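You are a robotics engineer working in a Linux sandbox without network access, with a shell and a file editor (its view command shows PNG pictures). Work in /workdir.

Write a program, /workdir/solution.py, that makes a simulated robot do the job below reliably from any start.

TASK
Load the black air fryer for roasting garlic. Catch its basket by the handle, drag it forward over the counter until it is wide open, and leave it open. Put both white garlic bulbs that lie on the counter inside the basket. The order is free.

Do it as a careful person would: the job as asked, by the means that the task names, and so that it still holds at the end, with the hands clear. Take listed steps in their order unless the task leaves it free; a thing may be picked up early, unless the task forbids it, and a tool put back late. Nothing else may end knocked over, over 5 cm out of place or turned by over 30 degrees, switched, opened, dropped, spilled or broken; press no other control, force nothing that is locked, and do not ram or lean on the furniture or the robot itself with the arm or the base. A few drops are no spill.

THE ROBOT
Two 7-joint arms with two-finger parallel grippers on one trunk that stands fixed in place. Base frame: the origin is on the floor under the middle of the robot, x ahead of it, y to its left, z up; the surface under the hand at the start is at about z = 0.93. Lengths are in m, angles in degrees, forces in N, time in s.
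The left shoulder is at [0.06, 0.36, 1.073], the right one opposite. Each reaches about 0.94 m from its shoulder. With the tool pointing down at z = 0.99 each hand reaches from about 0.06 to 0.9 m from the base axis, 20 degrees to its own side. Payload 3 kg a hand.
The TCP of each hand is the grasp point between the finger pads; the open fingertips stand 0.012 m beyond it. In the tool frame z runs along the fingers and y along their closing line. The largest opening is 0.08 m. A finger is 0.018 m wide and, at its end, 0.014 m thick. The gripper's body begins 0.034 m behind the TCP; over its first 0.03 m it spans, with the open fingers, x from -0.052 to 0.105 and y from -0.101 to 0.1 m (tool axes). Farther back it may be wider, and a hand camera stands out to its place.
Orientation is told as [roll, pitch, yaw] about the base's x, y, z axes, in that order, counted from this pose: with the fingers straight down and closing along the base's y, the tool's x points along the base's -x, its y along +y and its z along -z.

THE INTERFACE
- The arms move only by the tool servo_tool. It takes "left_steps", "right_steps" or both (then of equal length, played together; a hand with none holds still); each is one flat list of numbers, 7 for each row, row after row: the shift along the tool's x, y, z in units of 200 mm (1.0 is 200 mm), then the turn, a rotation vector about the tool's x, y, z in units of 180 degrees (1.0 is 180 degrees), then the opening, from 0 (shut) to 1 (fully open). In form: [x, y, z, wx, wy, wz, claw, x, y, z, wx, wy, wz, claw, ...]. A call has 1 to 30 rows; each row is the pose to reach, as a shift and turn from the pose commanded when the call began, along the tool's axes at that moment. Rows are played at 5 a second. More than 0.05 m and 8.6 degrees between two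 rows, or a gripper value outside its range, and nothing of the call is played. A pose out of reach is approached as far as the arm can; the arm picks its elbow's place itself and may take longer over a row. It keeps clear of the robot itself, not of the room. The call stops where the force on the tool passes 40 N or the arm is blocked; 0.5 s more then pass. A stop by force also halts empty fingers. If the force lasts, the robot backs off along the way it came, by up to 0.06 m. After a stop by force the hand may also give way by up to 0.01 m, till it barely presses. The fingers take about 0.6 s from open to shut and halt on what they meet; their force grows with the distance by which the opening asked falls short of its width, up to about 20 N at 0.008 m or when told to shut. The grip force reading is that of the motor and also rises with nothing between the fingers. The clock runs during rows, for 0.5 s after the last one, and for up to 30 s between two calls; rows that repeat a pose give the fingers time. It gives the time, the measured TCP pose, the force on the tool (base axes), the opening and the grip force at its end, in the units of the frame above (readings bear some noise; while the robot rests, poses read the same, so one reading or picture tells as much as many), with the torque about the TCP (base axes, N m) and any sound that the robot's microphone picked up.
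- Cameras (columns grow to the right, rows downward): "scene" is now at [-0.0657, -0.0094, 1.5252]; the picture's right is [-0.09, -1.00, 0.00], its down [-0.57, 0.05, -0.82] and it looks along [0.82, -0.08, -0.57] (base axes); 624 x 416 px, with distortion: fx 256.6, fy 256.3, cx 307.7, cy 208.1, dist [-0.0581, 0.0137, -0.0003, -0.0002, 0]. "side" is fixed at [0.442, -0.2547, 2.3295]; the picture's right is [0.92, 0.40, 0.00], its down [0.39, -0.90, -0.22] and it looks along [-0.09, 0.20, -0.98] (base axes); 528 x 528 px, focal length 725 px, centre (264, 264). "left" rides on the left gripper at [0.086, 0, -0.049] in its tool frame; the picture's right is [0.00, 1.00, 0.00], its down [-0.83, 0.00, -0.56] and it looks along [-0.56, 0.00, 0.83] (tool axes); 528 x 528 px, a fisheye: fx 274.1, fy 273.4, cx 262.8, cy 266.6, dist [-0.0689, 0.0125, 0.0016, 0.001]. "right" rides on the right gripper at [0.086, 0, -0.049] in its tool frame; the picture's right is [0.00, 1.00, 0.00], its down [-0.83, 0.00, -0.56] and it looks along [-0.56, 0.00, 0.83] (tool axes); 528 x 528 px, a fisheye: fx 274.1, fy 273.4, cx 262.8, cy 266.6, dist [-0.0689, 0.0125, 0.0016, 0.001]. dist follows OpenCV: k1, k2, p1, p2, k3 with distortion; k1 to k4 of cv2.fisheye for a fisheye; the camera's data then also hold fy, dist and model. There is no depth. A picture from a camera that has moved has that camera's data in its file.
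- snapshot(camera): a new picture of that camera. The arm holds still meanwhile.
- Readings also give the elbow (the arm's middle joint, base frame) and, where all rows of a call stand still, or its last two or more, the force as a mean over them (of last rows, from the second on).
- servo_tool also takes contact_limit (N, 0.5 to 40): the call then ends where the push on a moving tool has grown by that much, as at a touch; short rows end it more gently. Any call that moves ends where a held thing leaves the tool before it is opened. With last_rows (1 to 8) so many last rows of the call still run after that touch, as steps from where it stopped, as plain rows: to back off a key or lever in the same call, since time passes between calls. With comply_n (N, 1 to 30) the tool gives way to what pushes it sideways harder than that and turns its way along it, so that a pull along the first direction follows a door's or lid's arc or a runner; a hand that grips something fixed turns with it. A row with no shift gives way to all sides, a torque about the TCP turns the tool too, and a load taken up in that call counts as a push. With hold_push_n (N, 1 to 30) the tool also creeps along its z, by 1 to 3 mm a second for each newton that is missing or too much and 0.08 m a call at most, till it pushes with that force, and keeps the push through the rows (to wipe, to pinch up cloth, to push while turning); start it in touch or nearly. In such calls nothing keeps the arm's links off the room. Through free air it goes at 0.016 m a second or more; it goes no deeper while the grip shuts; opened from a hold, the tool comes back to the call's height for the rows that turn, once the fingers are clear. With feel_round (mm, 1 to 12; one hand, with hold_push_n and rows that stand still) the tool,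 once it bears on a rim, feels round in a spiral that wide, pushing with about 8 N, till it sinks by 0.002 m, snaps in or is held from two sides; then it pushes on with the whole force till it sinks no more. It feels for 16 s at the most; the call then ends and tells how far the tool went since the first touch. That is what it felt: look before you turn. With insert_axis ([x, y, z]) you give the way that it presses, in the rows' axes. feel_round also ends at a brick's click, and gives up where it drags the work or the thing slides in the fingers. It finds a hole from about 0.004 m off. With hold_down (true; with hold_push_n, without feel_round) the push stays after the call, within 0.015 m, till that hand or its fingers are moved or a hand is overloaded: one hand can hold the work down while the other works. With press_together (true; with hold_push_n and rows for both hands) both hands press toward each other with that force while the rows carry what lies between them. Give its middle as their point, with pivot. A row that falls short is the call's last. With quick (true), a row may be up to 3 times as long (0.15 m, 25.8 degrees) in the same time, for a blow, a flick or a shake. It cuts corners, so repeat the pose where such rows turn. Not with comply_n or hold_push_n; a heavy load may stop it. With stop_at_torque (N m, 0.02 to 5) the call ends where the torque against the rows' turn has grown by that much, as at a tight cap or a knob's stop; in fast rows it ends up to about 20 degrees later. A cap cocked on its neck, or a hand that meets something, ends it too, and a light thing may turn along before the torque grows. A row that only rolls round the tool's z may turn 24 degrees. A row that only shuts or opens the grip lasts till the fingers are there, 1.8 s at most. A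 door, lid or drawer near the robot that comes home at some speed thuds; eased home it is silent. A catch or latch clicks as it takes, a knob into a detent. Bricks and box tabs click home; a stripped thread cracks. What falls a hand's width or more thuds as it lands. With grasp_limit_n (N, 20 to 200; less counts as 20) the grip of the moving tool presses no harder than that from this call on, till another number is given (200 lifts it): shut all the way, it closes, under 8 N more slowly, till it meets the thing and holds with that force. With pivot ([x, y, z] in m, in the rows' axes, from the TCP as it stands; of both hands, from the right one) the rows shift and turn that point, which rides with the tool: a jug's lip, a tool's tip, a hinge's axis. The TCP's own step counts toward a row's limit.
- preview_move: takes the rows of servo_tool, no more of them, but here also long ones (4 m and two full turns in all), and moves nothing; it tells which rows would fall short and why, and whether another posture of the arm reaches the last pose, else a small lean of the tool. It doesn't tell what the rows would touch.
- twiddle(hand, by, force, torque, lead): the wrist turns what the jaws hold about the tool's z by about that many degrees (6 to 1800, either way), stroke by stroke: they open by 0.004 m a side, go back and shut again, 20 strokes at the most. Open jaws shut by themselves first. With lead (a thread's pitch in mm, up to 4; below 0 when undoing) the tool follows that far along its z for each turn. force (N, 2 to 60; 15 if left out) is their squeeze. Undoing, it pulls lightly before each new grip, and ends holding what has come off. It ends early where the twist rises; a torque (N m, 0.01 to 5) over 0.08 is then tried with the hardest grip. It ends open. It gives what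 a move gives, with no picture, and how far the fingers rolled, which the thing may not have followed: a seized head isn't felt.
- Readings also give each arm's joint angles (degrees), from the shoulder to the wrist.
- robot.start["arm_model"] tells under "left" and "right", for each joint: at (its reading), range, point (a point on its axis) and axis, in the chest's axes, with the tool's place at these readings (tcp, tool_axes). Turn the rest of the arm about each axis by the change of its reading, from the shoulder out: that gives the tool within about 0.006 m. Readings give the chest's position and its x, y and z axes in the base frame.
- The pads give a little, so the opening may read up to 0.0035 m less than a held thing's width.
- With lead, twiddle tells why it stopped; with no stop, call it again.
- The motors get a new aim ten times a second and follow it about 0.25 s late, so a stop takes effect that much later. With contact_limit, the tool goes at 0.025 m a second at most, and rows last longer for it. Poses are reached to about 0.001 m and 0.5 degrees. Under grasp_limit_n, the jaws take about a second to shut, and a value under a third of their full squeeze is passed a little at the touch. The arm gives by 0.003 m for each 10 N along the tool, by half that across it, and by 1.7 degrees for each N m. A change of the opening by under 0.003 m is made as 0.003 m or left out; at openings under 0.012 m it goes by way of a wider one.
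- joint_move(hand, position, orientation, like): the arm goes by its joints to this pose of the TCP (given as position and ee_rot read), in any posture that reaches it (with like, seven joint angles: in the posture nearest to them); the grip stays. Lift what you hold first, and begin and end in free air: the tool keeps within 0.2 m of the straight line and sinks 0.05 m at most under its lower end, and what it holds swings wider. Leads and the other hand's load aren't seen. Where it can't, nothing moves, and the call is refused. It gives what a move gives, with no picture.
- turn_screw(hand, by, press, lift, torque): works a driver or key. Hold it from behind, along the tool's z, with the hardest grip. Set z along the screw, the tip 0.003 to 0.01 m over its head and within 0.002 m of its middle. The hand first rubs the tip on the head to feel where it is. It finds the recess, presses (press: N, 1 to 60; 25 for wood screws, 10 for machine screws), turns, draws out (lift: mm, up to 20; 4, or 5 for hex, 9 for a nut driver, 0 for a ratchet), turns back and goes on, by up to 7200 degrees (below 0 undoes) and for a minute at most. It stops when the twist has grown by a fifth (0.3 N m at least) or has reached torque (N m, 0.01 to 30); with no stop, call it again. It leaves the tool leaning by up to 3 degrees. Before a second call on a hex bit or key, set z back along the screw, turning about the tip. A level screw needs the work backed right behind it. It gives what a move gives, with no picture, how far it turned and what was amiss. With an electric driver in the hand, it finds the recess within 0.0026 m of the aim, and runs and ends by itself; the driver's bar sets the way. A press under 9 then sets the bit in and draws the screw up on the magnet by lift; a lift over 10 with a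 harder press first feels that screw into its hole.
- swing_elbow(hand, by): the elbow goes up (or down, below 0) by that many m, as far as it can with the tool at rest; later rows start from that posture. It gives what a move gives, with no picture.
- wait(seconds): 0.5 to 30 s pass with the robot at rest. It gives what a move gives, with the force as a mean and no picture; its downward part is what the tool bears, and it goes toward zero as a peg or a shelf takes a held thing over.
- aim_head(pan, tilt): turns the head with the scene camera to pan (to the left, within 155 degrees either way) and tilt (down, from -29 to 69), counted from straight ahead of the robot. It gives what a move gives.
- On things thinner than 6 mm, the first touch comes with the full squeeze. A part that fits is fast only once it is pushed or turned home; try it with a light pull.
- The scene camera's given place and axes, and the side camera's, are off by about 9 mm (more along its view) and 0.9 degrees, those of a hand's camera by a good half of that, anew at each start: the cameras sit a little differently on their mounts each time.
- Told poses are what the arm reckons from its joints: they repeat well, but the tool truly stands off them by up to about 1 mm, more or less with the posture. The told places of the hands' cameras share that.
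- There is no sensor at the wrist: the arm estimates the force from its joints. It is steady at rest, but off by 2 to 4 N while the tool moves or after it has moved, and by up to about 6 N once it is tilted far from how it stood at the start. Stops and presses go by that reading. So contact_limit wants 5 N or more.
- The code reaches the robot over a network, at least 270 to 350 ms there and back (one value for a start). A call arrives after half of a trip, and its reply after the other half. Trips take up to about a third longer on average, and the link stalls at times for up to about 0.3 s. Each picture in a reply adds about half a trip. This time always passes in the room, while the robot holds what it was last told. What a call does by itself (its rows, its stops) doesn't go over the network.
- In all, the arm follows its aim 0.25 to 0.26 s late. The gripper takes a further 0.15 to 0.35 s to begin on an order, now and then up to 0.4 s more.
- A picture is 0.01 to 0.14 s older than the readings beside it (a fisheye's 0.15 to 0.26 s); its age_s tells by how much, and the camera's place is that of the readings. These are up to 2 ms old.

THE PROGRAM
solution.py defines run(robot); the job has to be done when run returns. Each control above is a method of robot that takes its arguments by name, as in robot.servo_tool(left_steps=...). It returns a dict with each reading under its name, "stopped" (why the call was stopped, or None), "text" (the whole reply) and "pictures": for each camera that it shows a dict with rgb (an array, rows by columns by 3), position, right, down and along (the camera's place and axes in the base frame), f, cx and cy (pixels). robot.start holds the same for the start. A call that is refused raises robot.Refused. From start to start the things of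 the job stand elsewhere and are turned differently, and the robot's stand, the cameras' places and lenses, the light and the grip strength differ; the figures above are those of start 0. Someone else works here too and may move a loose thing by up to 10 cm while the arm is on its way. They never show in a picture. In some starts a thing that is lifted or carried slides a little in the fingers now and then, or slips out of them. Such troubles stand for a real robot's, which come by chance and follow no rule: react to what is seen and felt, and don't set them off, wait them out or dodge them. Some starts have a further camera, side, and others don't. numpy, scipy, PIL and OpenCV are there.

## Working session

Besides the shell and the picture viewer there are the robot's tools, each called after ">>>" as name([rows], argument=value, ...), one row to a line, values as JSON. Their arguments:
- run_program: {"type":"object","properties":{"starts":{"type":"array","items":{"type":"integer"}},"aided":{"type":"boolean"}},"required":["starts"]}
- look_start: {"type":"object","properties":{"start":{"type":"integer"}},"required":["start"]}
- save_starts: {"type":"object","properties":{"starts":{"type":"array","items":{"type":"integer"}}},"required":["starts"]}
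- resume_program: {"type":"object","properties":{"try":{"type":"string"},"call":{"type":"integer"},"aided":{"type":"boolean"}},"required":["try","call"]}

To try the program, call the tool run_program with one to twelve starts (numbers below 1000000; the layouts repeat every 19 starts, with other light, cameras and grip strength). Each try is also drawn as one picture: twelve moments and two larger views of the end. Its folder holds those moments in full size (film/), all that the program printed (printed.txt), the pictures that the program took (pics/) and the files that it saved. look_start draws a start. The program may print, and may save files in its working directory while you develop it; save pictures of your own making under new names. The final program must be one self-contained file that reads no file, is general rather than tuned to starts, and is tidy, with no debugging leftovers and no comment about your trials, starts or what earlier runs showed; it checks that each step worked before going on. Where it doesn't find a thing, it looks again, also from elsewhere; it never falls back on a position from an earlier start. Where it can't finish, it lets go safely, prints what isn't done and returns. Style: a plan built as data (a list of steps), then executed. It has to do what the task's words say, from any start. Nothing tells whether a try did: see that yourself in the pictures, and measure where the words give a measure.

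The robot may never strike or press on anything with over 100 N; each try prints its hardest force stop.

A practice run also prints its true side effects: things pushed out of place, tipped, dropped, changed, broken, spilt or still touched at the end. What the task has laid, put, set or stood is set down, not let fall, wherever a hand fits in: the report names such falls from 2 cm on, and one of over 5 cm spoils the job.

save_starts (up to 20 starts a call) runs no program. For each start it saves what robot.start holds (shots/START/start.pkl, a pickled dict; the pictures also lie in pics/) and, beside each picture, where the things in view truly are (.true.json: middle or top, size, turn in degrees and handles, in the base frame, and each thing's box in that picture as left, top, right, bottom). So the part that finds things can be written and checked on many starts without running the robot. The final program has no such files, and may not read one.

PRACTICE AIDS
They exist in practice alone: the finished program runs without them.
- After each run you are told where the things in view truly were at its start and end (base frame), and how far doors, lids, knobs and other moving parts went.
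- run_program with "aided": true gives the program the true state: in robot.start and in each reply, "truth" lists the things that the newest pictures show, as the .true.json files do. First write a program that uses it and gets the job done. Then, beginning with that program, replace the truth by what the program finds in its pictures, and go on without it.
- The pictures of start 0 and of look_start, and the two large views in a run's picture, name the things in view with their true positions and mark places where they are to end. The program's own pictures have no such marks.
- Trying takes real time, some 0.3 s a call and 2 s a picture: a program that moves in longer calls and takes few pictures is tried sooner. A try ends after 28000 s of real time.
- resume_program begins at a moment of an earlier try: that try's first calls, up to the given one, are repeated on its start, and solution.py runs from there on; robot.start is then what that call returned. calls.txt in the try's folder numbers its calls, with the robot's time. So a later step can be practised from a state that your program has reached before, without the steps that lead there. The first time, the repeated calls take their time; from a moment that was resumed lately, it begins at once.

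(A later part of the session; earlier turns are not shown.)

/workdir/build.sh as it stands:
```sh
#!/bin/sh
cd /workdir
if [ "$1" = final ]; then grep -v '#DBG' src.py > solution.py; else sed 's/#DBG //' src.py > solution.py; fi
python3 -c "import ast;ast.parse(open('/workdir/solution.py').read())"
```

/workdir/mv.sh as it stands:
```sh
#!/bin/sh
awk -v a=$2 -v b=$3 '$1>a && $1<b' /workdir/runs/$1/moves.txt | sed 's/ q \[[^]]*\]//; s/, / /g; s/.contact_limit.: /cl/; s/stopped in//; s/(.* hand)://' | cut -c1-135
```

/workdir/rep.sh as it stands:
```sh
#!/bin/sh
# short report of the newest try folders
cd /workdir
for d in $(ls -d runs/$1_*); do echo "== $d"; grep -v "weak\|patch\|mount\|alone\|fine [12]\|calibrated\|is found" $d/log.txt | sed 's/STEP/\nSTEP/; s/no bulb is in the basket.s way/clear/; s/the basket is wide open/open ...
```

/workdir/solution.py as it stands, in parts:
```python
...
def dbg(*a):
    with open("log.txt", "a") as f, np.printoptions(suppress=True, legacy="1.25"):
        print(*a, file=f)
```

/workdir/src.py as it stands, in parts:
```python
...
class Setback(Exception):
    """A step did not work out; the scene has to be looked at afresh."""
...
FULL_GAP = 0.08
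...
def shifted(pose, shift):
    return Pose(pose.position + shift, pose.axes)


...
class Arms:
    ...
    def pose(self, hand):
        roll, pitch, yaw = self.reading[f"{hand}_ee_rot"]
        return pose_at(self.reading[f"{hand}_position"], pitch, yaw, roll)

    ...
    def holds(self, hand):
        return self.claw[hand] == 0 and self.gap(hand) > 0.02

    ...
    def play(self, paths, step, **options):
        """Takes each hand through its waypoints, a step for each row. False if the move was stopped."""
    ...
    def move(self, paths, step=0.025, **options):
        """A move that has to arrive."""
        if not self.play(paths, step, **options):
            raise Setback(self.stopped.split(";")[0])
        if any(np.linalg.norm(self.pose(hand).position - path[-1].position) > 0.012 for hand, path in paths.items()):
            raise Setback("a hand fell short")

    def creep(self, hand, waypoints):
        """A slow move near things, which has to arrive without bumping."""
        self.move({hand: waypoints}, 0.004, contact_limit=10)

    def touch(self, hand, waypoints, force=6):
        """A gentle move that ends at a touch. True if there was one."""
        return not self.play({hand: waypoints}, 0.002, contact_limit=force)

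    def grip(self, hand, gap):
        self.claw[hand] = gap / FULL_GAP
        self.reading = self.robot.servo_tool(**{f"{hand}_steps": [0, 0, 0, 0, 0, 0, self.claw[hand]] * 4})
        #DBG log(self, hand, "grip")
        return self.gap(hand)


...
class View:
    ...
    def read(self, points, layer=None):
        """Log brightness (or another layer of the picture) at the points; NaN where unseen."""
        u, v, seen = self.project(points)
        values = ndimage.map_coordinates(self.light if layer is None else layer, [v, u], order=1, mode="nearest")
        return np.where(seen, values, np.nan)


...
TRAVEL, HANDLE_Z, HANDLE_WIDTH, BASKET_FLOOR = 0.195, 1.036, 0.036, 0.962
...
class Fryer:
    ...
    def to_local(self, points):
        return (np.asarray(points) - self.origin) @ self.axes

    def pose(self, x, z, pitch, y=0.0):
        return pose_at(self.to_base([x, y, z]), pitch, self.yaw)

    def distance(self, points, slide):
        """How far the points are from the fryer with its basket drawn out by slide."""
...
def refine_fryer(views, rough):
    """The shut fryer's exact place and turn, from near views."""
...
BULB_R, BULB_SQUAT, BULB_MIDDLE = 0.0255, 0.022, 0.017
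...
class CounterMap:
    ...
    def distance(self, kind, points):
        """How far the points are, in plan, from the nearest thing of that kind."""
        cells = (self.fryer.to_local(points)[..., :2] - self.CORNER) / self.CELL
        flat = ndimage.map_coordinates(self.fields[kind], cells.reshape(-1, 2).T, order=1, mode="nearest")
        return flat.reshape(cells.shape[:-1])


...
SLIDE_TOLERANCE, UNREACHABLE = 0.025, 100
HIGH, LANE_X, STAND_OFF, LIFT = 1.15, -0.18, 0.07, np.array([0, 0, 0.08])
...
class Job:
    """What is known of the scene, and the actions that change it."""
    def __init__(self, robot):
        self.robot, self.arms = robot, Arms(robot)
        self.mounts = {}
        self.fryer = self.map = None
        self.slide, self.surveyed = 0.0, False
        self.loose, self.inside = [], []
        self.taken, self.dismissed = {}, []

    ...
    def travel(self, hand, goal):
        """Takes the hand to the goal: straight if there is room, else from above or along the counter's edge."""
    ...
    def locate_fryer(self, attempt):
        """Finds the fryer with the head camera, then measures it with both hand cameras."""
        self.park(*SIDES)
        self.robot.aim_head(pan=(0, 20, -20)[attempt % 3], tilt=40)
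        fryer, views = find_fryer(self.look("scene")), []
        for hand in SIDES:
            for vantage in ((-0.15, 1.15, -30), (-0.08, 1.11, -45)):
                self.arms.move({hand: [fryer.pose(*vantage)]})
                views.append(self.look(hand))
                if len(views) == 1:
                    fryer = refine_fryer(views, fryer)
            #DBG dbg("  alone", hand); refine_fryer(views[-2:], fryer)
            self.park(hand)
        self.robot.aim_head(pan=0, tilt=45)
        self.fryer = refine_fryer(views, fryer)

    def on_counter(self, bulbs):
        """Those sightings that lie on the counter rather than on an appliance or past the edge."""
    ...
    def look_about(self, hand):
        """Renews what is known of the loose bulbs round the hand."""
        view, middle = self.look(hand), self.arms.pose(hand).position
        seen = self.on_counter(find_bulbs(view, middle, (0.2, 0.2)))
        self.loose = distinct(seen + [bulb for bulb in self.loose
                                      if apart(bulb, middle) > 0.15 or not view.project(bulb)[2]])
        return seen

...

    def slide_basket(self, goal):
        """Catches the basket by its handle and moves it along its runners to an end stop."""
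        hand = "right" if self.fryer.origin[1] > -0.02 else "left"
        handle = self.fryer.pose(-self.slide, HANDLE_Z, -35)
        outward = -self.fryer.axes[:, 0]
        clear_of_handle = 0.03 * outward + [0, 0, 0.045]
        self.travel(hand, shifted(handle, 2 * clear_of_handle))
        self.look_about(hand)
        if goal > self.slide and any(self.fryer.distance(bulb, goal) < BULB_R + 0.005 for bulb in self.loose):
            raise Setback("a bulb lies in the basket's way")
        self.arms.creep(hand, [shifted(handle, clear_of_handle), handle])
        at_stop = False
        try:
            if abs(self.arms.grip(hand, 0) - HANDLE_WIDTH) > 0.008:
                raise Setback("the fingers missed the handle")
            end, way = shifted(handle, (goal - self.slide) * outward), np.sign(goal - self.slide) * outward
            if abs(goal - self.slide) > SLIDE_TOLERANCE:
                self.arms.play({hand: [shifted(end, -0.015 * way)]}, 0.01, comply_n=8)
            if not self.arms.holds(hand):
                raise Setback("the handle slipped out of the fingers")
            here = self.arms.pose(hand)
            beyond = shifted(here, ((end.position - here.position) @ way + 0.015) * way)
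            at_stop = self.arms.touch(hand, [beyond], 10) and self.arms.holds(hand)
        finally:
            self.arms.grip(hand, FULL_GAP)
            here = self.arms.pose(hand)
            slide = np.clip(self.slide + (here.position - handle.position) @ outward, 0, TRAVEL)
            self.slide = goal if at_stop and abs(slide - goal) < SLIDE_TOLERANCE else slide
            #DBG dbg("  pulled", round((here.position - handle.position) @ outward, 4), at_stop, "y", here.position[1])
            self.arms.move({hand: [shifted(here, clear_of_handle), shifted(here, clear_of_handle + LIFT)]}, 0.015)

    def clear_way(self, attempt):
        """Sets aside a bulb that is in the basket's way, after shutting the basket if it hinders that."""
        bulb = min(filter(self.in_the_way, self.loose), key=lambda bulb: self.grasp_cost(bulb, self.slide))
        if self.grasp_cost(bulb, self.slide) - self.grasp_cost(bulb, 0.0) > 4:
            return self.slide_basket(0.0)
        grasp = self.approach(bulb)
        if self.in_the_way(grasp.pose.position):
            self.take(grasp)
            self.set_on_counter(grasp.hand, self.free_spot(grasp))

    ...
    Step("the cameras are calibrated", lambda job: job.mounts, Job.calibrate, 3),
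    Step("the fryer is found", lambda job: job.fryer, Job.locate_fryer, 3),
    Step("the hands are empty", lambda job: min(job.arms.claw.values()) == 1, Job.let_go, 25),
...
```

```bash
cd /workdir && python3 - <<'E'
s=open('src.py').read()
s=s.replace('''    def touch(self, hand, waypoints, force=6):
        """A gentle move that ends at a touch. True if there was one."""
        return not self.play({hand: waypoints}, 0.002, contact_limit=force)
''','''    def touch(self, hand, waypoints, force=6, step=0.002):
        """A gentle move that ends at a touch. True if there was one."""
        return not self.play({hand: waypoints}, step, contact_limit=force)
''')
a=s.index('    def slide_basket'); b=s.index('    def clear_way')
s=s[:a]+'''    def slide_basket(self, goal):
        """Catches the basket by its handle and moves it along its runners to an end stop."""
        hand = "right" if self.fryer.origin[1] > -0.02 else "left"
        handle, start = self.fryer.pose(-self.slide, HANDLE_Z, -35), self.slide
        outward, sideways = -self.fryer.axes[:, 0], self.fryer.axes[:, 1]
        clear_of_handle = 0.03 * outward + [0, 0, 0.045]

        def slide_now():
            return start + (self.arms.pose(hand).position - handle.position) @ outward

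        def ahead(extra):
            return shifted(self.arms.pose(hand), (goal - slide_now() + np.sign(goal - start) * extra) * outward)

        self.travel(hand, shifted(handle, 2 * clear_of_handle))
        self.look_about(hand)
        if goal > start and any(self.fryer.distance(bulb, goal) < BULB_R + 0.005 for bulb in self.loose):
            raise Setback("a bulb lies in the basket's way")
        self.arms.creep(hand, [shifted(handle, clear_of_handle), handle])
        at_stop = False
        try:
            if abs(self.arms.grip(hand, 0) - HANDLE_WIDTH) > 0.008:
                self.located = start > SLIDE_TOLERANCE
                raise Setback("the fingers missed the handle")
            # The grip centres the hand on the handle, which tells its place better than the cameras do.
            self.fryer.origin += sideways * self.fryer.to_local(self.arms.pose(hand).position)[1]
            if abs(goal - start) > SLIDE_TOLERANCE:
                self.arms.play({hand: [ahead(-0.012)]}, 0.01, comply_n=8)
            for force in (10, 20):  # stiff runners can feel like the end stop
                if self.arms.holds(hand) and not (at_stop and abs(slide_now() - goal) < 0.004):
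                    at_stop = self.arms.touch(hand, [ahead(0.015)], force, 0.001)
            if not self.arms.holds(hand):
                at_stop = False
                raise Setback("the handle slipped out of the fingers")
        finally:
            self.arms.grip(hand, FULL_GAP)
            slide = np.clip(slide_now(), 0, TRAVEL)
            self.slide = goal if at_stop and abs(slide - goal) < 0.01 else slide
            #DBG dbg("  pulled", round(slide_now(), 4), at_stop, "y", self.fryer.origin[1].round(4))
            here = self.arms.pose(hand)
            self.arms.move({hand: [shifted(here, clear_of_handle), shifted(here, clear_of_handle + LIFT)]}, 0.015)

'''+s[b:]
s=s.replace('''        self.slide, self.surveyed = 0.0, False
''','''        self.slide, self.located, self.surveyed = 0.0, False, False
''')
s=s.replace('''        self.fryer = refine_fryer(views, fryer)

''','''        self.fryer, self.located = refine_fryer(views, fryer), True

''')
s=s.replace('''lambda job: job.fryer, Job.locate_fryer, 3)''','''lambda job: job.located, Job.locate_fryer, 5)''')
s=s.replace('''            #DBG dbg("  alone", hand); refine_fryer(views[-2:], fryer)
''','')
open('src.py','w').write(s)
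E
./build.sh; grep -n "located" src.py
```

```text
477:        self.slide, self.located, self.surveyed = 0.0, False, False
573:        self.fryer, self.located = refine_fryer(views, fryer), True
778:                self.located = start > SLIDE_TOLERANCE
833:    Step("the fryer is found", lambda job: job.located, Job.locate_fryer, 5),
```

```bash
cd /workdir && sed -i 's/for force in (10, 20):  # stiff/for force in (10, 30):  # stiff/; s/if at_stop and abs(slide - goal) < 0.01 else slide/if at_stop and abs(slide - goal) < SLIDE_TOLERANCE else slide/' src.py && ./build.sh
```

```text
(no output)
```

>>> run_program(starts=[21,28,30,32,33,55,37])

```text
start 21: the program ran to its end; ended at 289 s after 120 calls; force stops 0; side effects: none; picture: runs/012_start21/film.png
truly, at the start (base frame, m): air fryer basket middle [0.667, 0.05, 1.018], slid to 0.0 (shut 0.0, open 0.195); garlic bulb middle [0.407, 0.249, 0.957], turned -139.0 degrees; garlic bulb middle [0.357, -0.279, 0.957], turned 98.0 degrees; air fryer temperature dial middle [0.598, 0.095, 1.16], turned to 0.0 degrees (shut 0.0, open 270.0); microwave time dial middle [0.503, 0.342, 1.087], turned to -0.0 degrees (shut 0.0, open 330.0); air fryer timer dial middle [0.598, 0.005, 1.16], turned to 0.0 degrees (shut 0.0, open 270.0); microwave start button middle [0.512, 0.32, 0.979], slid to -0.0 (shut 0.0, open 0.002); rice cooker lid middle [0.683, -0.33, 1.145], turned -90.0 degrees; microwave stop button middle [0.512, 0.364, 0.979], slid to -0.0 (shut 0.0, open 0.002); rice cooker heat dial middle [0.553, -0.33, 0.982], turned to 210.0 degrees (shut 210.0, open 0.0); rice cooker middle [0.683, -0.33, 1.025], turned -90.0 degrees; empanada middle [0.462, -0.45, 0.941], turned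 90.0 degrees; microwave door middle [0.528, 0.586, 1.081], turned to 0.0 degrees (shut 0.0, open 100.0)
truly, at the end (base frame, m): air fryer basket middle [0.472, 0.05, 1.018], slid to 0.195 (shut 0.0, open 0.195); garlic bulb middle [0.619, 0.048, 0.989], turned -150.0 degrees; air fryer basket inside top [0.549, 0.05, 0.962], turned -90.0 degrees; garlic bulb middle [0.56, 0.051, 0.989], turned 97.0 degrees; microwave time dial middle [0.503, 0.342, 1.087], turned to -0.0 degrees (shut 0.0, open 330.0); microwave door middle [0.528, 0.586, 1.081], turned to 0.0 degrees (shut 0.0, open 100.0); empanada middle [0.462, -0.45, 0.941], turned 90.0 degrees; microwave stop button middle [0.512, 0.364, 0.979], slid to -0.0 (shut 0.0, open 0.002); bread roll middle [0.38, 0.63, 0.953]; microwave start button middle [0.512, 0.32, 0.979], slid to -0.0 (shut 0.0, open 0.002); rice cooker heat dial middle [0.553, -0.33, 0.982], turned to 210.0 degrees (shut 210.0, open 0.0); bread roll middle [0.39, 0.74, 0.953]; rice cooker lid middle [0.683, -0.33, 1.145], turned -90.0 degrees
truly, parts that move: air fryer basket slides from 0 (shut) to 195 (open) mm: 0 at the start, 0 to 195 on the way, 195 at the end; air fryer temperature dial turns from 0 (shut) to 270 (open) degrees: 0 at the start, 0 to 0 on the way, 0 at the end; microwave time dial turns from 0 (shut) to 330 (open) degrees: -0 at the start, -0 to -0 on the way, -0 at the end; air fryer timer dial turns from 0 (shut) to 270 (open) degrees: 0 at the start, 0 to 0 on the way, 0 at the end; microwave start button slides from 0 (shut) to 2 (open) mm: -0 at the start, -0 to -0 on the way, -0 at the end; microwave stop button slides from 0 (shut) to 2 (open) mm: -0 at the start, -0 to -0 on the way, -0 at the end; rice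 cooker heat dial turns from 210 (shut) to 0 (open) degrees: 210 at the start, 210 to 210 on the way, 210 at the end; microwave door turns from 0 (shut) to 100 (open) degrees: 0 at the start, 0 to 0 on the way, 0 at the end
Done: the basket is open, with both bulbs inside.

start 28: the program ran to its end; ended at 305 s after 120 calls; force stops 0; side effects: none; picture: runs/012_start28/film.png
truly, at the start (base frame, m): air fryer basket middle [0.717, 0.0, 1.018], slid to 0.0 (shut 0.0, open 0.195); garlic bulb middle [0.388, 0.303, 0.957], turned 153.0 degrees; garlic bulb middle [0.499, -0.203, 0.957], turned -167.0 degrees; microwave time dial middle [0.553, 0.292, 1.087], turned to -0.0 degrees (shut 0.0, open 330.0); air fryer temperature dial middle [0.648, 0.045, 1.16], turned to 0.0 degrees (shut 0.0, open 270.0); air fryer timer dial middle [0.648, -0.045, 1.16], turned to 0.0 degrees (shut 0.0, open 270.0); microwave start button middle [0.562, 0.27, 0.979], slid to -0.0 (shut 0.0, open 0.002); microwave stop button middle [0.562, 0.314, 0.979], slid to -0.0 (shut 0.0, open 0.002); rice cooker heat dial middle [0.603, -0.38, 0.982], turned to 210.0 degrees (shut 210.0, open 0.0); rice cooker lid middle [0.733, -0.38, 1.145], turned -90.0 degrees; microwave door middle [0.578, 0.536, 1.081], turned to 0.0 degrees (shut 0.0, open 100.0); rice cooker middle [0.733, -0.38, 1.025], turned -90.0 degrees; empanada middle [0.41, -0.5, 0.941], turned 90.0 degrees; tin of sweetcorn middle [0.789, -0.158, 1.538], turned -67.0 degrees
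truly, at the end (base frame, m): air fryer basket middle [0.523, 0.0, 1.018], slid to 0.1948 (shut 0.0, open 0.195); garlic bulb middle [0.605, -0.001, 0.989], turned 135.0 degrees; air fryer basket inside top [0.6, 0.0, 0.962], turned -90.0 degrees; garlic bulb middle [0.672, 0.0, 0.989], turned -158.0 degrees; empanada middle [0.41, -0.5, 0.941], turned 90.0 degrees; microwave door middle [0.578, 0.536, 1.081], turned to 0.0 degrees (shut 0.0, open 100.0); bread roll middle [0.43, 0.58, 0.953]; microwave time dial middle [0.553, 0.292, 1.087], turned to -0.0 degrees (shut 0.0, open 330.0); microwave stop button middle [0.562, 0.314, 0.979], slid to -0.0 (shut 0.0, open 0.002); bread roll middle [0.44, 0.69, 0.953]; rice cooker heat dial middle [0.603, -0.38, 0.982], turned to 210.0 degrees (shut 210.0, open 0.0); microwave start button middle [0.562, 0.27, 0.979], slid to -0.0 (shut 0.0, open 0.002); rice cooker lid middle [0.733, -0.38, 1.145], turned -90.0 degrees
truly, parts that move: air fryer basket slides from 0 (shut) to 195 (open) mm: 0 at the start, 0 to 195 on the way, 194.8 at the end; microwave time dial turns from 0 (shut) to 330 (open) degrees: -0 at the start, -0 to -0 on the way, -0 at the end; air fryer temperature dial turns from 0 (shut) to 270 (open) degrees: 0 at the start, 0 to 0 on the way, 0 at the end; air fryer timer dial turns from 0 (shut) to 270 (open) degrees: 0 at the start, 0 to 0 on the way, 0 at the end; microwave start button slides from 0 (shut) to 2 (open) mm: -0 at the start, -0 to -0 on the way, -0 at the end; microwave stop button slides from 0 (shut) to 2 (open) mm: -0 at the start, -0 to -0 on the way, -0 at the end; rice cooker heat dial turns from 210 (shut) to 0 (open) degrees: 210 at the start, 210 to 210 on the way, 210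 at the end; microwave door turns from 0 (shut) to 100 (open) degrees: 0 at the start, 0 to 0 on the way, 0 at the end
Done: the basket is open, with both bulbs inside.

start 30: the program ran to its end; ended at 274 s after 103 calls; force stops 0; side effects: none; picture: runs/012_start30/film.png
truly, at the start (base frame, m): air fryer basket middle [0.717, 0.05, 1.018], slid to 0.0 (shut 0.0, open 0.195); garlic bulb middle [0.435, -0.181, 0.957], turned -171.0 degrees; garlic bulb middle [0.383, -0.353, 0.957], turned -49.0 degrees; air fryer temperature dial middle [0.648, 0.095, 1.16], turned to 0.0 degrees (shut 0.0, open 270.0); air fryer timer dial middle [0.648, 0.005, 1.16], turned to 0.0 degrees (shut 0.0, open 270.0); rice cooker lid middle [0.733, -0.33, 1.145], turned -90.0 degrees; microwave time dial middle [0.553, 0.342, 1.087], turned to -0.0 degrees (shut 0.0, open 330.0); rice cooker heat dial middle [0.603, -0.33, 0.982], turned to 210.0 degrees (shut 210.0, open 0.0); rice cooker middle [0.733, -0.33, 1.025], turned -90.0 degrees; microwave start button middle [0.562, 0.319, 0.979], slid to -0.0 (shut 0.0, open 0.002); microwave stop button middle [0.562, 0.363, 0.979], slid to -0.0 (shut 0.0, open 0.002); rice cooker plug middle [0.988, -0.18, 1.13], turned -90.0 degrees; empanada middle [0.445, -0.6, 0.941], turned 90.0 degrees; rice cooker cord middle [0.926, -0.216, 0.972]
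truly, at the end (base frame, m): air fryer basket middle [0.523, 0.05, 1.018], slid to 0.1949 (shut 0.0, open 0.195); garlic bulb middle [0.672, 0.052, 0.989], turned -161.0 degrees; air fryer basket inside top [0.6, 0.05, 0.962], turned -90.0 degrees; garlic bulb middle [0.614, 0.049, 0.989], turned -49.0 degrees; microwave time dial middle [0.553, 0.342, 1.087], turned to -0.0 degrees (shut 0.0, open 330.0); microwave door middle [0.578, 0.586, 1.081], turned to 0.0 degrees (shut 0.0, open 100.0); bread roll middle [0.43, 0.63, 0.953]; empanada middle [0.445, -0.6, 0.941], turned 90.0 degrees; microwave stop button middle [0.562, 0.363, 0.979], slid to -0.0 (shut 0.0, open 0.002); microwave start button middle [0.562, 0.319, 0.979], slid to -0.0 (shut 0.0, open 0.002); rice cooker heat dial middle [0.603, -0.33, 0.982], turned to 210.0 degrees (shut 210.0, open 0.0); bread roll middle [0.44, 0.74, 0.953]
truly, parts that move: air fryer basket slides from 0 (shut) to 195 (open) mm: 0 at the start, 0 to 195 on the way, 194.9 at the end; air fryer temperature dial turns from 0 (shut) to 270 (open) degrees: 0 at the start, 0 to 0 on the way, 0 at the end; air fryer timer dial turns from 0 (shut) to 270 (open) degrees: 0 at the start, 0 to 0 on the way, 0 at the end; microwave time dial turns from 0 (shut) to 330 (open) degrees: -0 at the start, -0 to -0 on the way, -0 at the end; rice cooker heat dial turns from 210 (shut) to 0 (open) degrees: 210 at the start, 210 to 210 on the way, 210 at the end; microwave start button slides from 0 (shut) to 2 (open) mm: -0 at the start, -0 to -0 on the way, -0 at the end; microwave stop button slides from 0 (shut) to 2 (open) mm: -0 at the start, -0 to -0 on the way, -0 at the end; microwave door turns from 0 (shut) to 100 (open)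 degrees: 0 at the start, 0 to 0 on the way, 0 at the end
Done: the basket is open, with both bulbs inside.

start 32: the program ran to its end; ended at 301 s after 120 calls; force stops 0; side effects: none; picture: runs/012_start32/film.png
truly, at the start (base frame, m): air fryer basket middle [0.667, 0.05, 1.018], slid to 0.0 (shut 0.0, open 0.195); garlic bulb middle [0.33, -0.058, 0.957], turned 125.0 degrees; garlic bulb middle [0.326, -0.296, 0.957], turned 92.0 degrees; air fryer temperature dial middle [0.598, 0.095, 1.16], turned to 0.0 degrees (shut 0.0, open 270.0); microwave time dial middle [0.503, 0.342, 1.087], turned to -0.0 degrees (shut 0.0, open 330.0); rice cooker lid middle [0.683, -0.33, 1.145], turned -90.0 degrees; air fryer timer dial middle [0.598, 0.005, 1.16], turned to 0.0 degrees (shut 0.0, open 270.0); rice cooker heat dial middle [0.553, -0.33, 0.982], turned to 210.0 degrees (shut 210.0, open 0.0); rice cooker middle [0.683, -0.33, 1.025], turned -90.0 degrees; microwave start button middle [0.512, 0.319, 0.979], slid to -0.0 (shut 0.0, open 0.002); microwave stop button middle [0.512, 0.363, 0.979], slid to -0.0 (shut 0.0, open 0.002); rice cooker cord middle [0.876, -0.216, 0.972]; rice cooker plug middle [0.938, -0.18, 1.13], turned -90.0 degrees; tin of sweetcorn middle [0.739, -0.108, 1.538], turned -67.0 degrees; microwave door middle [0.528, 0.586, 1.081], turned to 0.0 degrees (shut 0.0, open 100.0); empanada middle [0.395, -0.563, 0.941], turned 90.0 degrees
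truly, at the end (base frame, m): air fryer basket middle [0.473, 0.05, 1.018], slid to 0.1949 (shut 0.0, open 0.195); garlic bulb middle [0.623, 0.047, 0.989], turned 112.0 degrees; air fryer basket inside top [0.55, 0.05, 0.962], turned -90.0 degrees; garlic bulb middle [0.571, 0.05, 0.989], turned 93.0 degrees; microwave time dial middle [0.503, 0.342, 1.087], turned to -0.0 degrees (shut 0.0, open 330.0); microwave door middle [0.528, 0.586, 1.081], turned to 0.0 degrees (shut 0.0, open 100.0); empanada middle [0.395, -0.563, 0.941], turned 90.0 degrees; bread roll middle [0.38, 0.63, 0.953]; microwave stop button middle [0.512, 0.363, 0.979], slid to -0.0 (shut 0.0, open 0.002); microwave start button middle [0.512, 0.319, 0.979], slid to -0.0 (shut 0.0, open 0.002); rice cooker heat dial middle [0.553, -0.33, 0.982], turned to 210.0 degrees (shut 210.0, open 0.0); bread roll middle [0.39, 0.74, 0.953]; rice cooker lid middle [0.683, -0.33, 1.145], turned -90.0 degrees
truly, parts that move: air fryer basket slides from 0 (shut) to 195 (open) mm: 0 at the start, 0 to 194.9 on the way, 194.9 at the end; air fryer temperature dial turns from 0 (shut) to 270 (open) degrees: 0 at the start, 0 to 0 on the way, 0 at the end; microwave time dial turns from 0 (shut) to 330 (open) degrees: -0 at the start, -0 to -0 on the way, -0 at the end; air fryer timer dial turns from 0 (shut) to 270 (open) degrees: 0 at the start, 0 to 0 on the way, 0 at the end; rice cooker heat dial turns from 210 (shut) to 0 (open) degrees: 210 at the start, 210 to 210 on the way, 210 at the end; microwave start button slides from 0 (shut) to 2 (open) mm: -0 at the start, -0 to -0 on the way, -0 at the end; microwave stop button slides from 0 (shut) to 2 (open) mm: -0 at the start, -0 to -0 on the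 way, -0 at the end; microwave door turns from 0 (shut) to 100 (open) degrees: 0 at the start, 0 to 0 on the way, 0 at the end
Done: the basket is open, with both bulbs inside.

start 33: the program ran to its end; ended at 562 s after 188 calls; force stops 0; side effects: none; picture: runs/012_start33/film.png
truly, at the start (base frame, m): air fryer basket middle [0.617, 0.05, 1.018], slid to 0.0 (shut 0.0, open 0.195); garlic bulb middle [0.352, -0.091, 0.957], turned 154.0 degrees; garlic bulb middle [0.28, -0.284, 0.957], turned -171.0 degrees; air fryer temperature dial middle [0.548, 0.095, 1.16], turned to 0.0 degrees (shut 0.0, open 270.0); air fryer timer dial middle [0.548, 0.005, 1.16], turned to 0.0 degrees (shut 0.0, open 270.0); microwave time dial middle [0.453, 0.342, 1.087], turned to -0.0 degrees (shut 0.0, open 330.0); rice cooker lid middle [0.633, -0.33, 1.145], turned -90.0 degrees; microwave start button middle [0.462, 0.319, 0.979], slid to -0.0 (shut 0.0, open 0.002); microwave stop button middle [0.462, 0.363, 0.979], slid to -0.0 (shut 0.0, open 0.002); rice cooker heat dial middle [0.503, -0.33, 0.982], turned to 210.0 degrees (shut 210.0, open 0.0); rice cooker middle [0.633, -0.33, 1.025], turned -90.0 degrees; air fryer cord middle [0.852, 0.229, 1.021]; microwave door middle [0.478, 0.586, 1.081], turned to 0.0 degrees (shut 0.0, open 100.0); rice cooker plug middle [0.888, -0.18, 1.13], turned -90.0 degrees
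truly, at the end (base frame, m): air fryer basket middle [0.423, 0.05, 1.018], slid to 0.1948 (shut 0.0, open 0.195); garlic bulb middle [0.571, 0.054, 0.987], turned 164.0 degrees; air fryer basket inside top [0.5, 0.05, 0.962], turned -90.0 degrees; garlic bulb middle [0.52, 0.049, 0.989], turned 170.0 degrees; microwave time dial middle [0.453, 0.342, 1.087], turned to -0.0 degrees (shut 0.0, open 330.0); microwave door middle [0.478, 0.586, 1.081], turned to 0.0 degrees (shut 0.0, open 100.0); microwave stop button middle [0.462, 0.363, 0.979], slid to -0.0 (shut 0.0, open 0.002); microwave start button middle [0.462, 0.319, 0.979], slid to -0.0 (shut 0.0, open 0.002); bread roll middle [0.33, 0.63, 0.953]; empanada middle [0.345, -0.6, 0.941], turned 90.0 degrees; rice cooker heat dial middle [0.503, -0.33, 0.982], turned to 210.0 degrees (shut 210.0, open 0.0); rice cooker lid middle [0.633, -0.33, 1.145], turned -90.0 degrees; bread roll middle [0.34, 0.74, 0.953]; rice cooker middle [0.633, -0.33, 1.025], turned -90.0 degrees; air fryer temperature dial middle [0.548, 0.095, 1.16], turned to 0.0 degrees (shut 0.0, open 270.0); microwave turntable middle [0.658, 0.577, 0.978], turned to 0.0 degrees (shut 0.0, open 90.0)
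truly, parts that move: air fryer basket slides from 0 (shut) to 195 (open) mm: 0 at the start, 0 to 194.8 on the way, 194.8 at the end; air fryer temperature dial turns from 0 (shut) to 270 (open) degrees: 0 at the start, 0 to 0 on the way, 0 at the end; air fryer timer dial turns from 0 (shut) to 270 (open) degrees: 0 at the start, 0 to 0 on the way, 0 at the end; microwave time dial turns from 0 (shut) to 330 (open) degrees: -0 at the start, -0 to -0 on the way, -0 at the end; microwave start button slides from 0 (shut) to 2 (open) mm: -0 at the start, -0 to -0 on the way, -0 at the end; microwave stop button slides from 0 (shut) to 2 (open) mm: -0 at the start, -0 to -0 on the way, -0 at the end; rice cooker heat dial turns from 210 (shut) to 0 (open) degrees: 210 at the start, 210 to 210 on the way, 210 at the end; microwave door turns from 0 (shut) to 100 (open) degrees: 0 at the start, 0 to 0 on the way, 0 at the end
Setback: stopped in row 5 (right hand): the held thing left the tool
Setback: stopped in row 5 (right hand): the held thing left the tool
Done: the basket is open, with both bulbs inside.

start 55: the program ran to its end; ended at 302 s after 120 calls; force stops 0; side effects: none; picture: runs/012_start55/film.png
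truly, at the start (base frame, m): air fryer basket middle [0.667, 0.05, 1.018], slid to 0.0 (shut 0.0, open 0.195); garlic bulb middle [0.356, 0.132, 0.957], turned 76.0 degrees; garlic bulb middle [0.438, -0.425, 0.957], turned -13.0 degrees; air fryer temperature dial middle [0.598, 0.095, 1.16], turned to 0.0 degrees (shut 0.0, open 270.0); microwave time dial middle [0.503, 0.342, 1.087], turned to -0.0 degrees (shut 0.0, open 330.0); air fryer timer dial middle [0.598, 0.005, 1.16], turned to 0.0 degrees (shut 0.0, open 270.0); microwave start button middle [0.512, 0.32, 0.979], slid to -0.0 (shut 0.0, open 0.002); microwave stop button middle [0.512, 0.364, 0.979], slid to -0.0 (shut 0.0, open 0.002); rice cooker lid middle [0.683, -0.33, 1.145], turned -90.0 degrees; rice cooker heat dial middle [0.553, -0.33, 0.982], turned to 210.0 degrees (shut 210.0, open 0.0); rice cooker middle [0.683, -0.33, 1.025], turned -90.0 degrees; microwave door middle [0.528, 0.586, 1.081], turned to 0.0 degrees (shut 0.0, open 100.0)
truly, at the end (base frame, m): air fryer basket middle [0.473, 0.05, 1.018], slid to 0.194 (shut 0.0, open 0.195); garlic bulb middle [0.599, -0.008, 0.989], turned 69.0 degrees; air fryer basket inside top [0.55, 0.05, 0.962], turned -90.0 degrees; garlic bulb middle [0.548, 0.051, 0.989], turned 27.0 degrees; microwave time dial middle [0.503, 0.342, 1.087], turned to -0.0 degrees (shut 0.0, open 330.0); microwave door middle [0.528, 0.586, 1.081], turned to 0.0 degrees (shut 0.0, open 100.0); bread roll middle [0.38, 0.63, 0.953]; microwave stop button middle [0.512, 0.364, 0.979], slid to -0.0 (shut 0.0, open 0.002); microwave start button middle [0.512, 0.32, 0.979], slid to -0.0 (shut 0.0, open 0.002); empanada middle [0.396, -0.632, 0.941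], turned 90.0 degrees; rice cooker heat dial middle [0.553, -0.33, 0.982], turned to 210.0 degrees (shut 210.0, open 0.0); bread roll middle [0.39, 0.74, 0.953]; rice cooker lid middle [0.683, -0.33, 1.145], turned -90.0 degrees
truly, parts that move: air fryer basket slides from 0 (shut) to 195 (open) mm: 0 at the start, 0 to 194.8 on the way, 194 at the end; air fryer temperature dial turns from 0 (shut) to 270 (open) degrees: 0 at the start, 0 to 0 on the way, 0 at the end; microwave time dial turns from 0 (shut) to 330 (open) degrees: -0 at the start, -0 to -0 on the way, -0 at the end; air fryer timer dial turns from 0 (shut) to 270 (open) degrees: 0 at the start, 0 to 0 on the way, 0 at the end; microwave start button slides from 0 (shut) to 2 (open) mm: -0 at the start, -0 to -0 on the way, -0 at the end; microwave stop button slides from 0 (shut) to 2 (open) mm: -0 at the start, -0 to -0 on the way, -0 at the end; rice cooker heat dial turns from 210 (shut) to 0 (open) degrees: 210 at the start, 210 to 210 on the way, 210 at the end; microwave door turns from 0 (shut) to 100 (open) degrees: 0 at the start, 0 to 0 on the way, 0 at the end
Done: the basket is open, with both bulbs inside.

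start 37: the program ran to its end; ended at 291 s after 115 calls; force stops 0; side effects: none; picture: runs/012_start37/film.png
truly, at the start (base frame, m): air fryer basket middle [0.717, 0.05, 1.018], slid to 0.0 (shut 0.0, open 0.195); garlic bulb middle [0.432, 0.29, 0.957], turned 44.0 degrees; garlic bulb middle [0.539, -0.269, 0.957], turned 93.0 degrees; microwave time dial middle [0.553, 0.342, 1.087], turned to -0.0 degrees (shut 0.0, open 330.0); rice cooker lid middle [0.733, -0.33, 1.145], turned -90.0 degrees; rice cooker heat dial middle [0.603, -0.33, 0.982], turned to 210.0 degrees (shut 210.0, open 0.0); air fryer temperature dial middle [0.648, 0.095, 1.16], turned to 0.0 degrees (shut 0.0, open 270.0); air fryer timer dial middle [0.648, 0.005, 1.16], turned to 0.0 degrees (shut 0.0, open 270.0); microwave start button middle [0.562, 0.32, 0.979], slid to -0.0 (shut 0.0, open 0.002); rice cooker middle [0.733, -0.33, 1.025], turned -90.0 degrees; microwave stop button middle [0.562, 0.364, 0.979], slid to -0.0 (shut 0.0, open 0.002); microwave door middle [0.578, 0.586, 1.081], turned to 0.0 degrees (shut 0.0, open 100.0); rice cooker plug middle [0.988, -0.18, 1.13], turned -90.0 degrees; rice cooker cord middle [0.926, -0.216, 0.972]; tin of sweetcorn middle [0.789, -0.108, 1.538], turned -67.0 degrees; empanada middle [0.446, -0.555, 0.941], turned 90.0 degrees
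truly, at the end (base frame, m): air fryer basket middle [0.523, 0.05, 1.018], slid to 0.1942 (shut 0.0, open 0.195); garlic bulb middle [0.667, 0.057, 0.987], turned 27.0 degrees; air fryer basket inside top [0.6, 0.05, 0.962], turned -90.0 degrees; garlic bulb middle [0.596, 0.052, 0.989], turned 91.0 degrees; microwave time dial middle [0.553, 0.342, 1.087], turned to -0.0 degrees (shut 0.0, open 330.0); empanada middle [0.446, -0.555, 0.941], turned 90.0 degrees; microwave door middle [0.578, 0.586, 1.081], turned to 0.0 degrees (shut 0.0, open 100.0); bread roll middle [0.43, 0.63, 0.953]; microwave stop button middle [0.562, 0.364, 0.979], slid to -0.0 (shut 0.0, open 0.002); microwave start button middle [0.562, 0.32, 0.979], slid to -0.0 (shut 0.0, open 0.002); rice cooker heat dial middle [0.603, -0.33, 0.982], turned to 210.0 degrees (shut 210.0, open 0.0); bread roll middle [0.44, 0.74, 0.953]
truly, parts that move: air fryer basket slides from 0 (shut) to 195 (open) mm: 0 at the start, 0 to 195 on the way, 194.2 at the end; microwave time dial turns from 0 (shut) to 330 (open) degrees: -0 at the start, -0 to -0 on the way, -0 at the end; rice cooker heat dial turns from 210 (shut) to 0 (open) degrees: 210 at the start, 210 to 210 on the way, 210 at the end; air fryer temperature dial turns from 0 (shut) to 270 (open) degrees: 0 at the start, 0 to 0 on the way, 0 at the end; air fryer timer dial turns from 0 (shut) to 270 (open) degrees: 0 at the start, 0 to 0 on the way, 0 at the end; microwave start button slides from 0 (shut) to 2 (open) mm: -0 at the start, -0 to -0 on the way, -0 at the end; microwave stop button slides from 0 (shut) to 2 (open) mm: -0 at the start, -0 to -0 on the way, -0 at the end; microwave door turns from 0 (shut) to 100 (open) degrees: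 0 at the start, 0 to 0 on the way, 0 at the end
Setback: stopped in row 7 (left hand): the held thing left the tool
Done: the basket is open, with both bulbs inside.
```

```bash
cd /workdir && ./rep.sh 012 400 | grep -A14 "start33\|start37\|start55" | cut -c1-400
```

```text
== runs/012_start33
 rough [0.485 0.05 0. ] 1.05 0.47| fine 4 [492.5 51.7 -0.5] 0.67| slide 0.008| loose [[-0.14, -0.144], [-0.211, -0.34]]
STEP clear 58.9| grasp right 0.0 -15 [-0.14 -0.144] [[0.117 0.172 0.087]]| slide 0.005| loose [[-0.122, -0.252], [-0.21, -0.34]]
STEP open 132.9| pulled 0.1945 True y 0.0499| slide 0.193| loose [[-0.122, -0.25], [-0.211, -0.338]]
STEP one 221.5| grasp right 0.1 -15 [-0.122 -0.25 ] [[0.028 0.116 0.022]]|SETBACK stopped in row 5 (right hand): the held thing left the tool 253.5| slide 0.193| loose [[-0.119, -0.241], [-0.211, -0.337]]
STEP one 273.2| grasp right 0.3 -15 [-0.119 -0.241] [[0.018 0.116 0.03 ]]|SETBACK stopped in row 5 (right hand): the held thing left the tool 303.3| slide 0.193| loose [[-0.121, -0.238], [-0.211, -0.338]]
STEP one 331.6| grasp right 0.3 -15 [-0.121 -0.238] [[0.038 0.099 0.011]]| inside [[0.0825, -0.0018, 0.979]]| slide 0.193| loose [[-0.211, -0.338]]
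STEP both 455.2| grasp right 0.9 15 [-0.211 -0.338] [[0.121 0.131 0.14 ]]| inside [[0.026, -0.0029, 0.979], [0.088, -0.0048, 0.979]]| slide 0.193| loose []|

== runs/012_start37
 rough [0.585 0.05 0. ] 1.03 0.49| fine 4 [592.1 51.1 -0.5] 0.64| slide 0.009| loose [[-0.049, -0.323], [-0.164, 0.24]]
STEP open 64.2| pulled 0.1948 True y 0.0497| slide 0.198| loose [[-0.049, -0.322], [-0.164, 0.241]]
STEP one 106.2| grasp left 0.0 -15 [-0.164 0.241] [[0.03 0.094 0.147]]|SETBACK stopped in row 7 (left hand): the held thing left the tool 122.7| slide 0.198| loose [[-0.049, -0.322], [-0.17, 0.27]]
STEP one 128.7| grasp left 0.0 -15 [-0.17 0.27] [[0.054 0.098 0.148]]| inside [[0.077, 0.0026, 0.979]]| slide 0.195| loose [[-0.049, -0.322]]
STEP both 215.7| grasp right 0.2 -25 [-0.049 -0.322] [[0.085 0.056 0.129]]| inside [[0.0805, 0.0027, 0.979], [0.005, 0.0015, 0.979]]| slide 0.199| loose []|

== runs/012_start55
 rough [0.535 0.05 0. ] 1.1 0.57| fine 4 [541.3 53.7 -0.8] 0.66| slide 0.003| loose [[-0.189, 0.077], [-0.097, -0.481]]
STEP clear 60.8| grasp left 0.0 -15 [-0.189 0.077] [[0.138 0.184 0.119]]| slide 0.003| loose [[-0.153, 0.252], [-0.097, -0.482]]
STEP open 103.1| pulled 0.1943 True y 0.0521| slide 0.19| loose [[-0.153, 0.253], [-0.097, -0.48]]
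STEP one 141.2| grasp left 0.1 -15 [-0.153 0.253] [[0.029 0.096 0.157]]| inside [[0.0805, -0.001, 0.979]]| slide 0.19| loose [[-0.098, -0.48]]
STEP both 227.0| grasp right 1.3 -25 [-0.098 -0.48 ] [[0.186 0.048 0.041]]| inside [[0.0055, -0.0001, 0.979], [0.0588, -0.0578, 0.979]]| slide 0.19| loose []|
```

View /workdir/runs/012_start33/film.png

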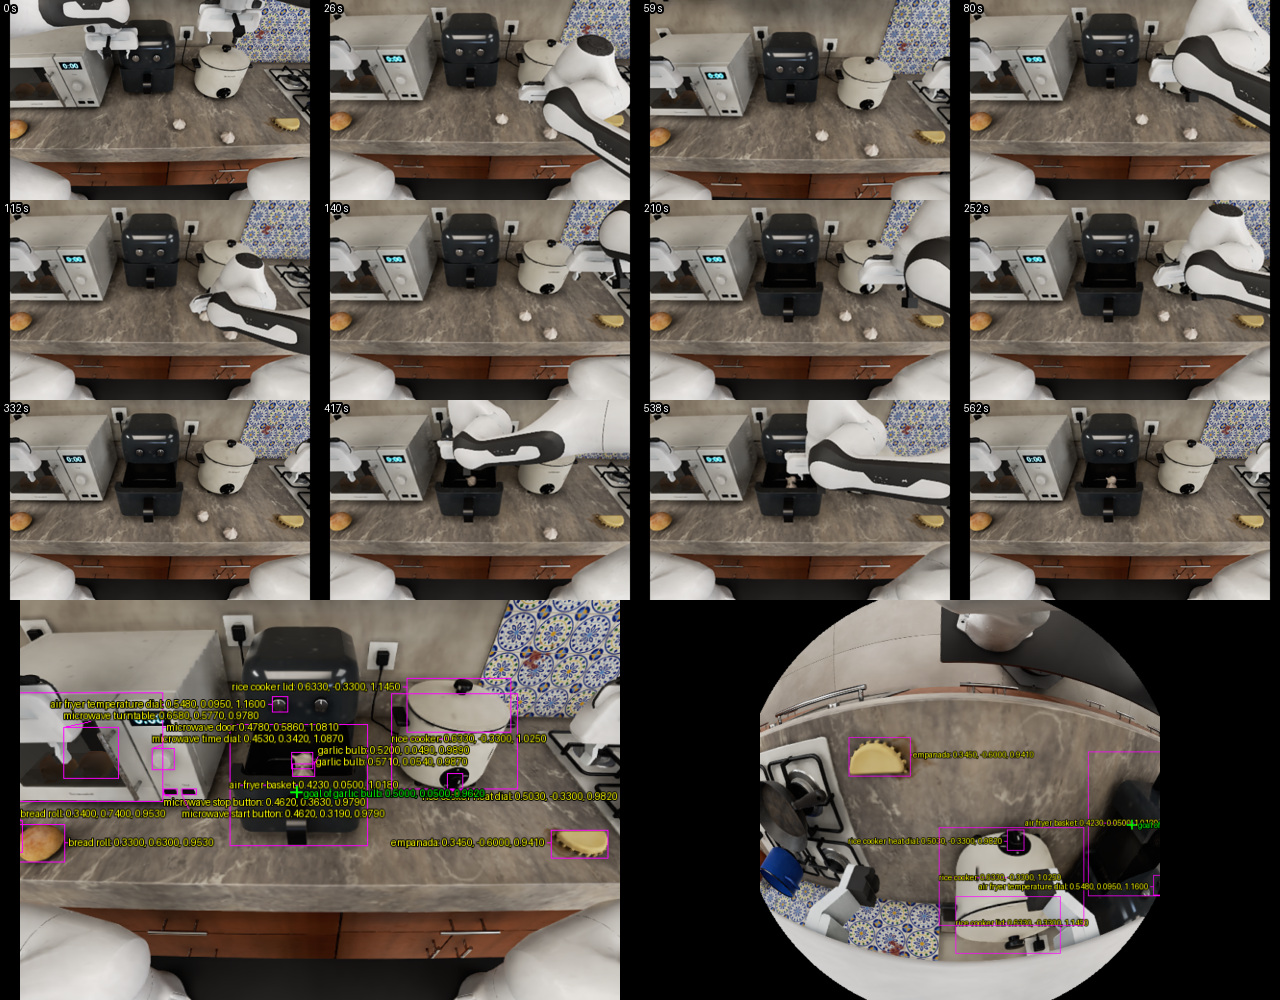

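```bash
cd /workdir && echo 33; ./mv.sh 012_start33 240 256;  ./mv.sh 012_start33 293 305; ./mv.sh 012_start33 350 368; echo 37; ./mv.sh 012_start37 114 124; ./mv.sh 012_start37 135 148; echo 55; ./mv.sh 012_start55 235 295
```

```text
33
240.6 right [0.3509 -0.2039 1.0205] [-0.1 -15.4 15.0] F [-0.8 -1.1 1.6] gap 0.0798  
245.6 right [0.3692 -0.1976 0.9531] [0.0 -14.9 15.0] F [-0.9 -0.4 0.3] gap 0.0798 {cl10} 
247.6 right [0.3695 -0.1976 0.9528] [0.0 -14.9 15.0] F [-0.9 -0.5 0.2] gap 0.0485 grip 
249.8 right [0.3696 -0.1985 1.0336] [0.0 -14.9 15.0] F [-1.2 -1.0 -1.0] gap 0.0485  
251.7 right [0.3689 -0.1978 1.1352] [0.0 -15.0 15.0] F [-1.5 -0.4 -0.4] gap 0.0385   row 5  the held thing left the tool; the commanded
255.9 right [0.369 -0.1978 1.1351] [0.0 -15.0 15.0] F [-1.6 -0.8 -0.3] gap 0.0798 grip 
298.0 right [0.3784 -0.1847 0.9529] [-0.1 -14.9 14.9] F [0.0 -0.6 1.6] gap 0.0798 {cl10} 
300.0 right [0.3782 -0.1847 0.953] [-0.1 -14.9 15.0] F [-0.2 -0.5 1.6] gap 0.047 grip 
301.5 right [0.3779 -0.1852 1.0028] [-0.1 -15.0 14.9] F [-1.2 -1.7 0.4] gap 0.012   row 5  the held thing left the tool; the commanded 
350.9 right [0.3539 -0.1963 1.0207] [0.1 -15.0 30.1] F [-1.5 -0.6 1.6] gap 0.08  
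356.1 right [0.3749 -0.1811 0.9531] [0.1 -15.0 30.1] F [-0.9 -1.2 0.8] gap 0.08 {cl10} 
358.1 right [0.3748 -0.181 0.9529] [0.1 -15.0 30.1] F [-0.8 -1.3 0.9] gap 0.0475 grip 
360.3 right [0.3746 -0.1812 1.0332] [0.1 -14.9 30.1] F [-1.6 -1.5 0.7] gap 0.0467  
362.4 right [0.375 -0.1806 1.1504] [0.1 -15.0 30.1] F [-1.1 -1.4 0.0] gap 0.0467  
365.2 right [0.383 0.0507 1.1586] [-0.1 -19.8 -0.8] F [-0.3 -0.2 0.4] gap 0.0455  
367.4 right [0.4773 0.0505 1.1608] [-0.1 -20.3 -0.6] F [-1.6 -1.0 0.4] gap 0.0455  
37
116.4 left [0.4314 0.2915 0.9525] [0.0 -15.0 0.0] F [0.0 -1.7 -0.5] gap 0.08 {cl10} 
118.5 left [0.4315 0.2916 0.9526] [0.0 -15.0 0.0] F [-0.1 -1.7 -0.5] gap 0.0523 grip 
120.9 left [0.4317 0.2913 1.0337] [0.0 -15.1 0.0] F [0.1 -0.8 -1.4] gap 0.0239   row 7  the held thing left the tool; the commanded pos
138.9 left [0.427 0.3198 0.9531] [0.0 -14.9 -0.2] F [-0.8 -1.2 0.3] gap 0.0798 {cl10} 
141.0 left [0.4269 0.3198 0.9532] [0.0 -14.9 -0.2] F [-0.9 -1.2 0.2] gap 0.0483 grip 
144.2 left [0.4539 0.3188 1.0332] [0.0 -15.3 -0.2] F [-0.2 -0.7 -1.8] gap 0.0424  
146.4 left [0.454 0.3194 1.1495] [0.0 -15.3 -0.2] F [-0.2 -0.2 -1.7] gap 0.0422  
55
236.8 right [0.4402 -0.4259 0.9523] [-0.2 -24.9 -44.6] F [-0.7 1.1 1.1] gap 0.08 {cl10} 
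238.9 right [0.4403 -0.4256 0.9525] [0.2 -24.7 -44.8] F [-0.3 0.7 0.6] gap 0.0507 grip 
241.1 right [0.4389 -0.4278 1.0327] [-0.2 -25.1 -44.6] F [0.0 1.5 -0.7] gap 0.0507  
243.3 right [0.4383 -0.4277 1.1508] [-0.2 -25.1 -44.7] F [0.1 0.7 -0.1] gap 0.0507  
248.2 right [0.4317 0.054 1.16] [0.2 -20.5 -1.1] F [-0.6 -0.7 -1.1] gap 0.0507  
250.4 right [0.5272 0.0523 1.1605] [0.1 -19.8 -0.7] F [-0.9 0.7 0.1] gap 0.0507  
255.7 right [0.567 0.0512 1.0901] [-0.3 -26.7 -0.7] F [-0.3 1.1 0.8] gap 0.0507 {cl10} 
260.8 right [0.5758 0.0519 1.0247] [0.0 -25.9 -0.9] F [0.2 0.2 1.0] gap 0.0507 {cl10} 
267.0 right [0.5671 0.0514 1.0104] [-0.2 -14.0 -0.7] F [0.0 0.8 0.8] gap 0.0507 {cl6} 
273.3 right [0.5603 0.0522 0.9858] [0.4 -4.3 -0.8] F [0.4 1.1 -0.6] gap 0.0495 {cl6}  row 26  the force on the tool changed by as much 
277.2 right [0.5605 0.0522 0.9858] [0.4 -3.8 -0.8] F [0.5 1.0 -0.6] gap 0.0757 grip 
282.6 right [0.5758 0.0518 1.05] [0.1 -32.4 -1.0] F [-0.9 -0.1 -0.3] gap 0.0757  
288.1 right [0.5267 0.0528 1.1598] [-0.3 -20.1 -0.3] F [0.1 0.9 -0.7] gap 0.0757  
289.8 right [0.431 0.0535 1.1597] [-0.2 -20.3 -0.8] F [-0.3 0.9 1.1] gap 0.0757  
291.8 right [0.4307 0.0533 1.1598] [-0.2 -20.2 -0.8] F [-0.6 0.8 1.2] gap 0.0796 grip 
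293.5 right [0.5156 0.0525 1.16] [0.1 0.4 -0.7] F [-0.8 0.9 -0.1] gap 0.0796  
```

```bash
cd /workdir && ls runs/012_start55/film runs/012_start55/pics | tr '\n' ' '; python3 -c "
from tools import *
fs=sorted(glob.glob('runs/012_start55/film/*.png'))
print(fs)
ims=[cv2.imread(f)[:,:,::-1] for f in fs]
print([i.shape for i in ims])
"
```

```text
runs/012_start55/film: 00_0s.png 01_18s.png 02_38s.png 03_61s.png 04_80s.png 05_100s.png 06_124s.png 07_142s.png 08_184s.png 09_218s.png 10_273s.png 11_302s.png  runs/012_start55/pics: 000_left.json 000_left.png 000_right.json 000_right.png 000_scene.json 000_scene.png 000_side.json 000_side.png 005_scene.json 005_scene.png 007_left.json 007_left.png 008_right.json 008_right.png 011_left.json 011_left.png 012_right.json 012_right.png 014_left.json 014_left.png 015_right.json 015_right.png 021_scene.json 021_scene.png 023_left.json 023_left.png 026_left.json 026_left.png 031_right.json 031_right.png 033_right.json 033_right.png 037_scene.json 037_scene.png 042_left.json 042_left.png 061_scene.json 061_scene.png 065_right.json 065_right.png 079_scene.json 079_scene.png 083_left.json 083_left.png 115_left.json 115_left.png 119_scene.json 119_scene.png 123_right.json 123_right.png 146_right.json 146_right.png 150_scene.json 150_scene.png ['runs/012_start55/film/00_0s.png', 'runs/012_start55/film/01_18s.png', 'runs/012_start55/film/02_38s.png', 'runs/012_start55/film/03_61s.png', 'runs/012_start55/film/04_80s.png', 'runs/012_start55/film/05_100s.png', 'runs/012_start55/film/06_124s.png', 'runs/012_start55/film/07_142s.png', 'runs/012_start55/film/08_184s.png', 'runs/012_start55/film/09_218s.png', 'runs/012_start55/film/10_273s.png', 'runs/012_start55/film/11_302s.png']
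[(400, 640, 3), (400, 640, 3), (400, 640, 3), (400, 640, 3), (400, 640, 3), (400, 640, 3), (400, 640, 3), (400, 640, 3), (400, 640, 3), (400, 640, 3), (400, 640, 3), (400, 640, 3)]
```

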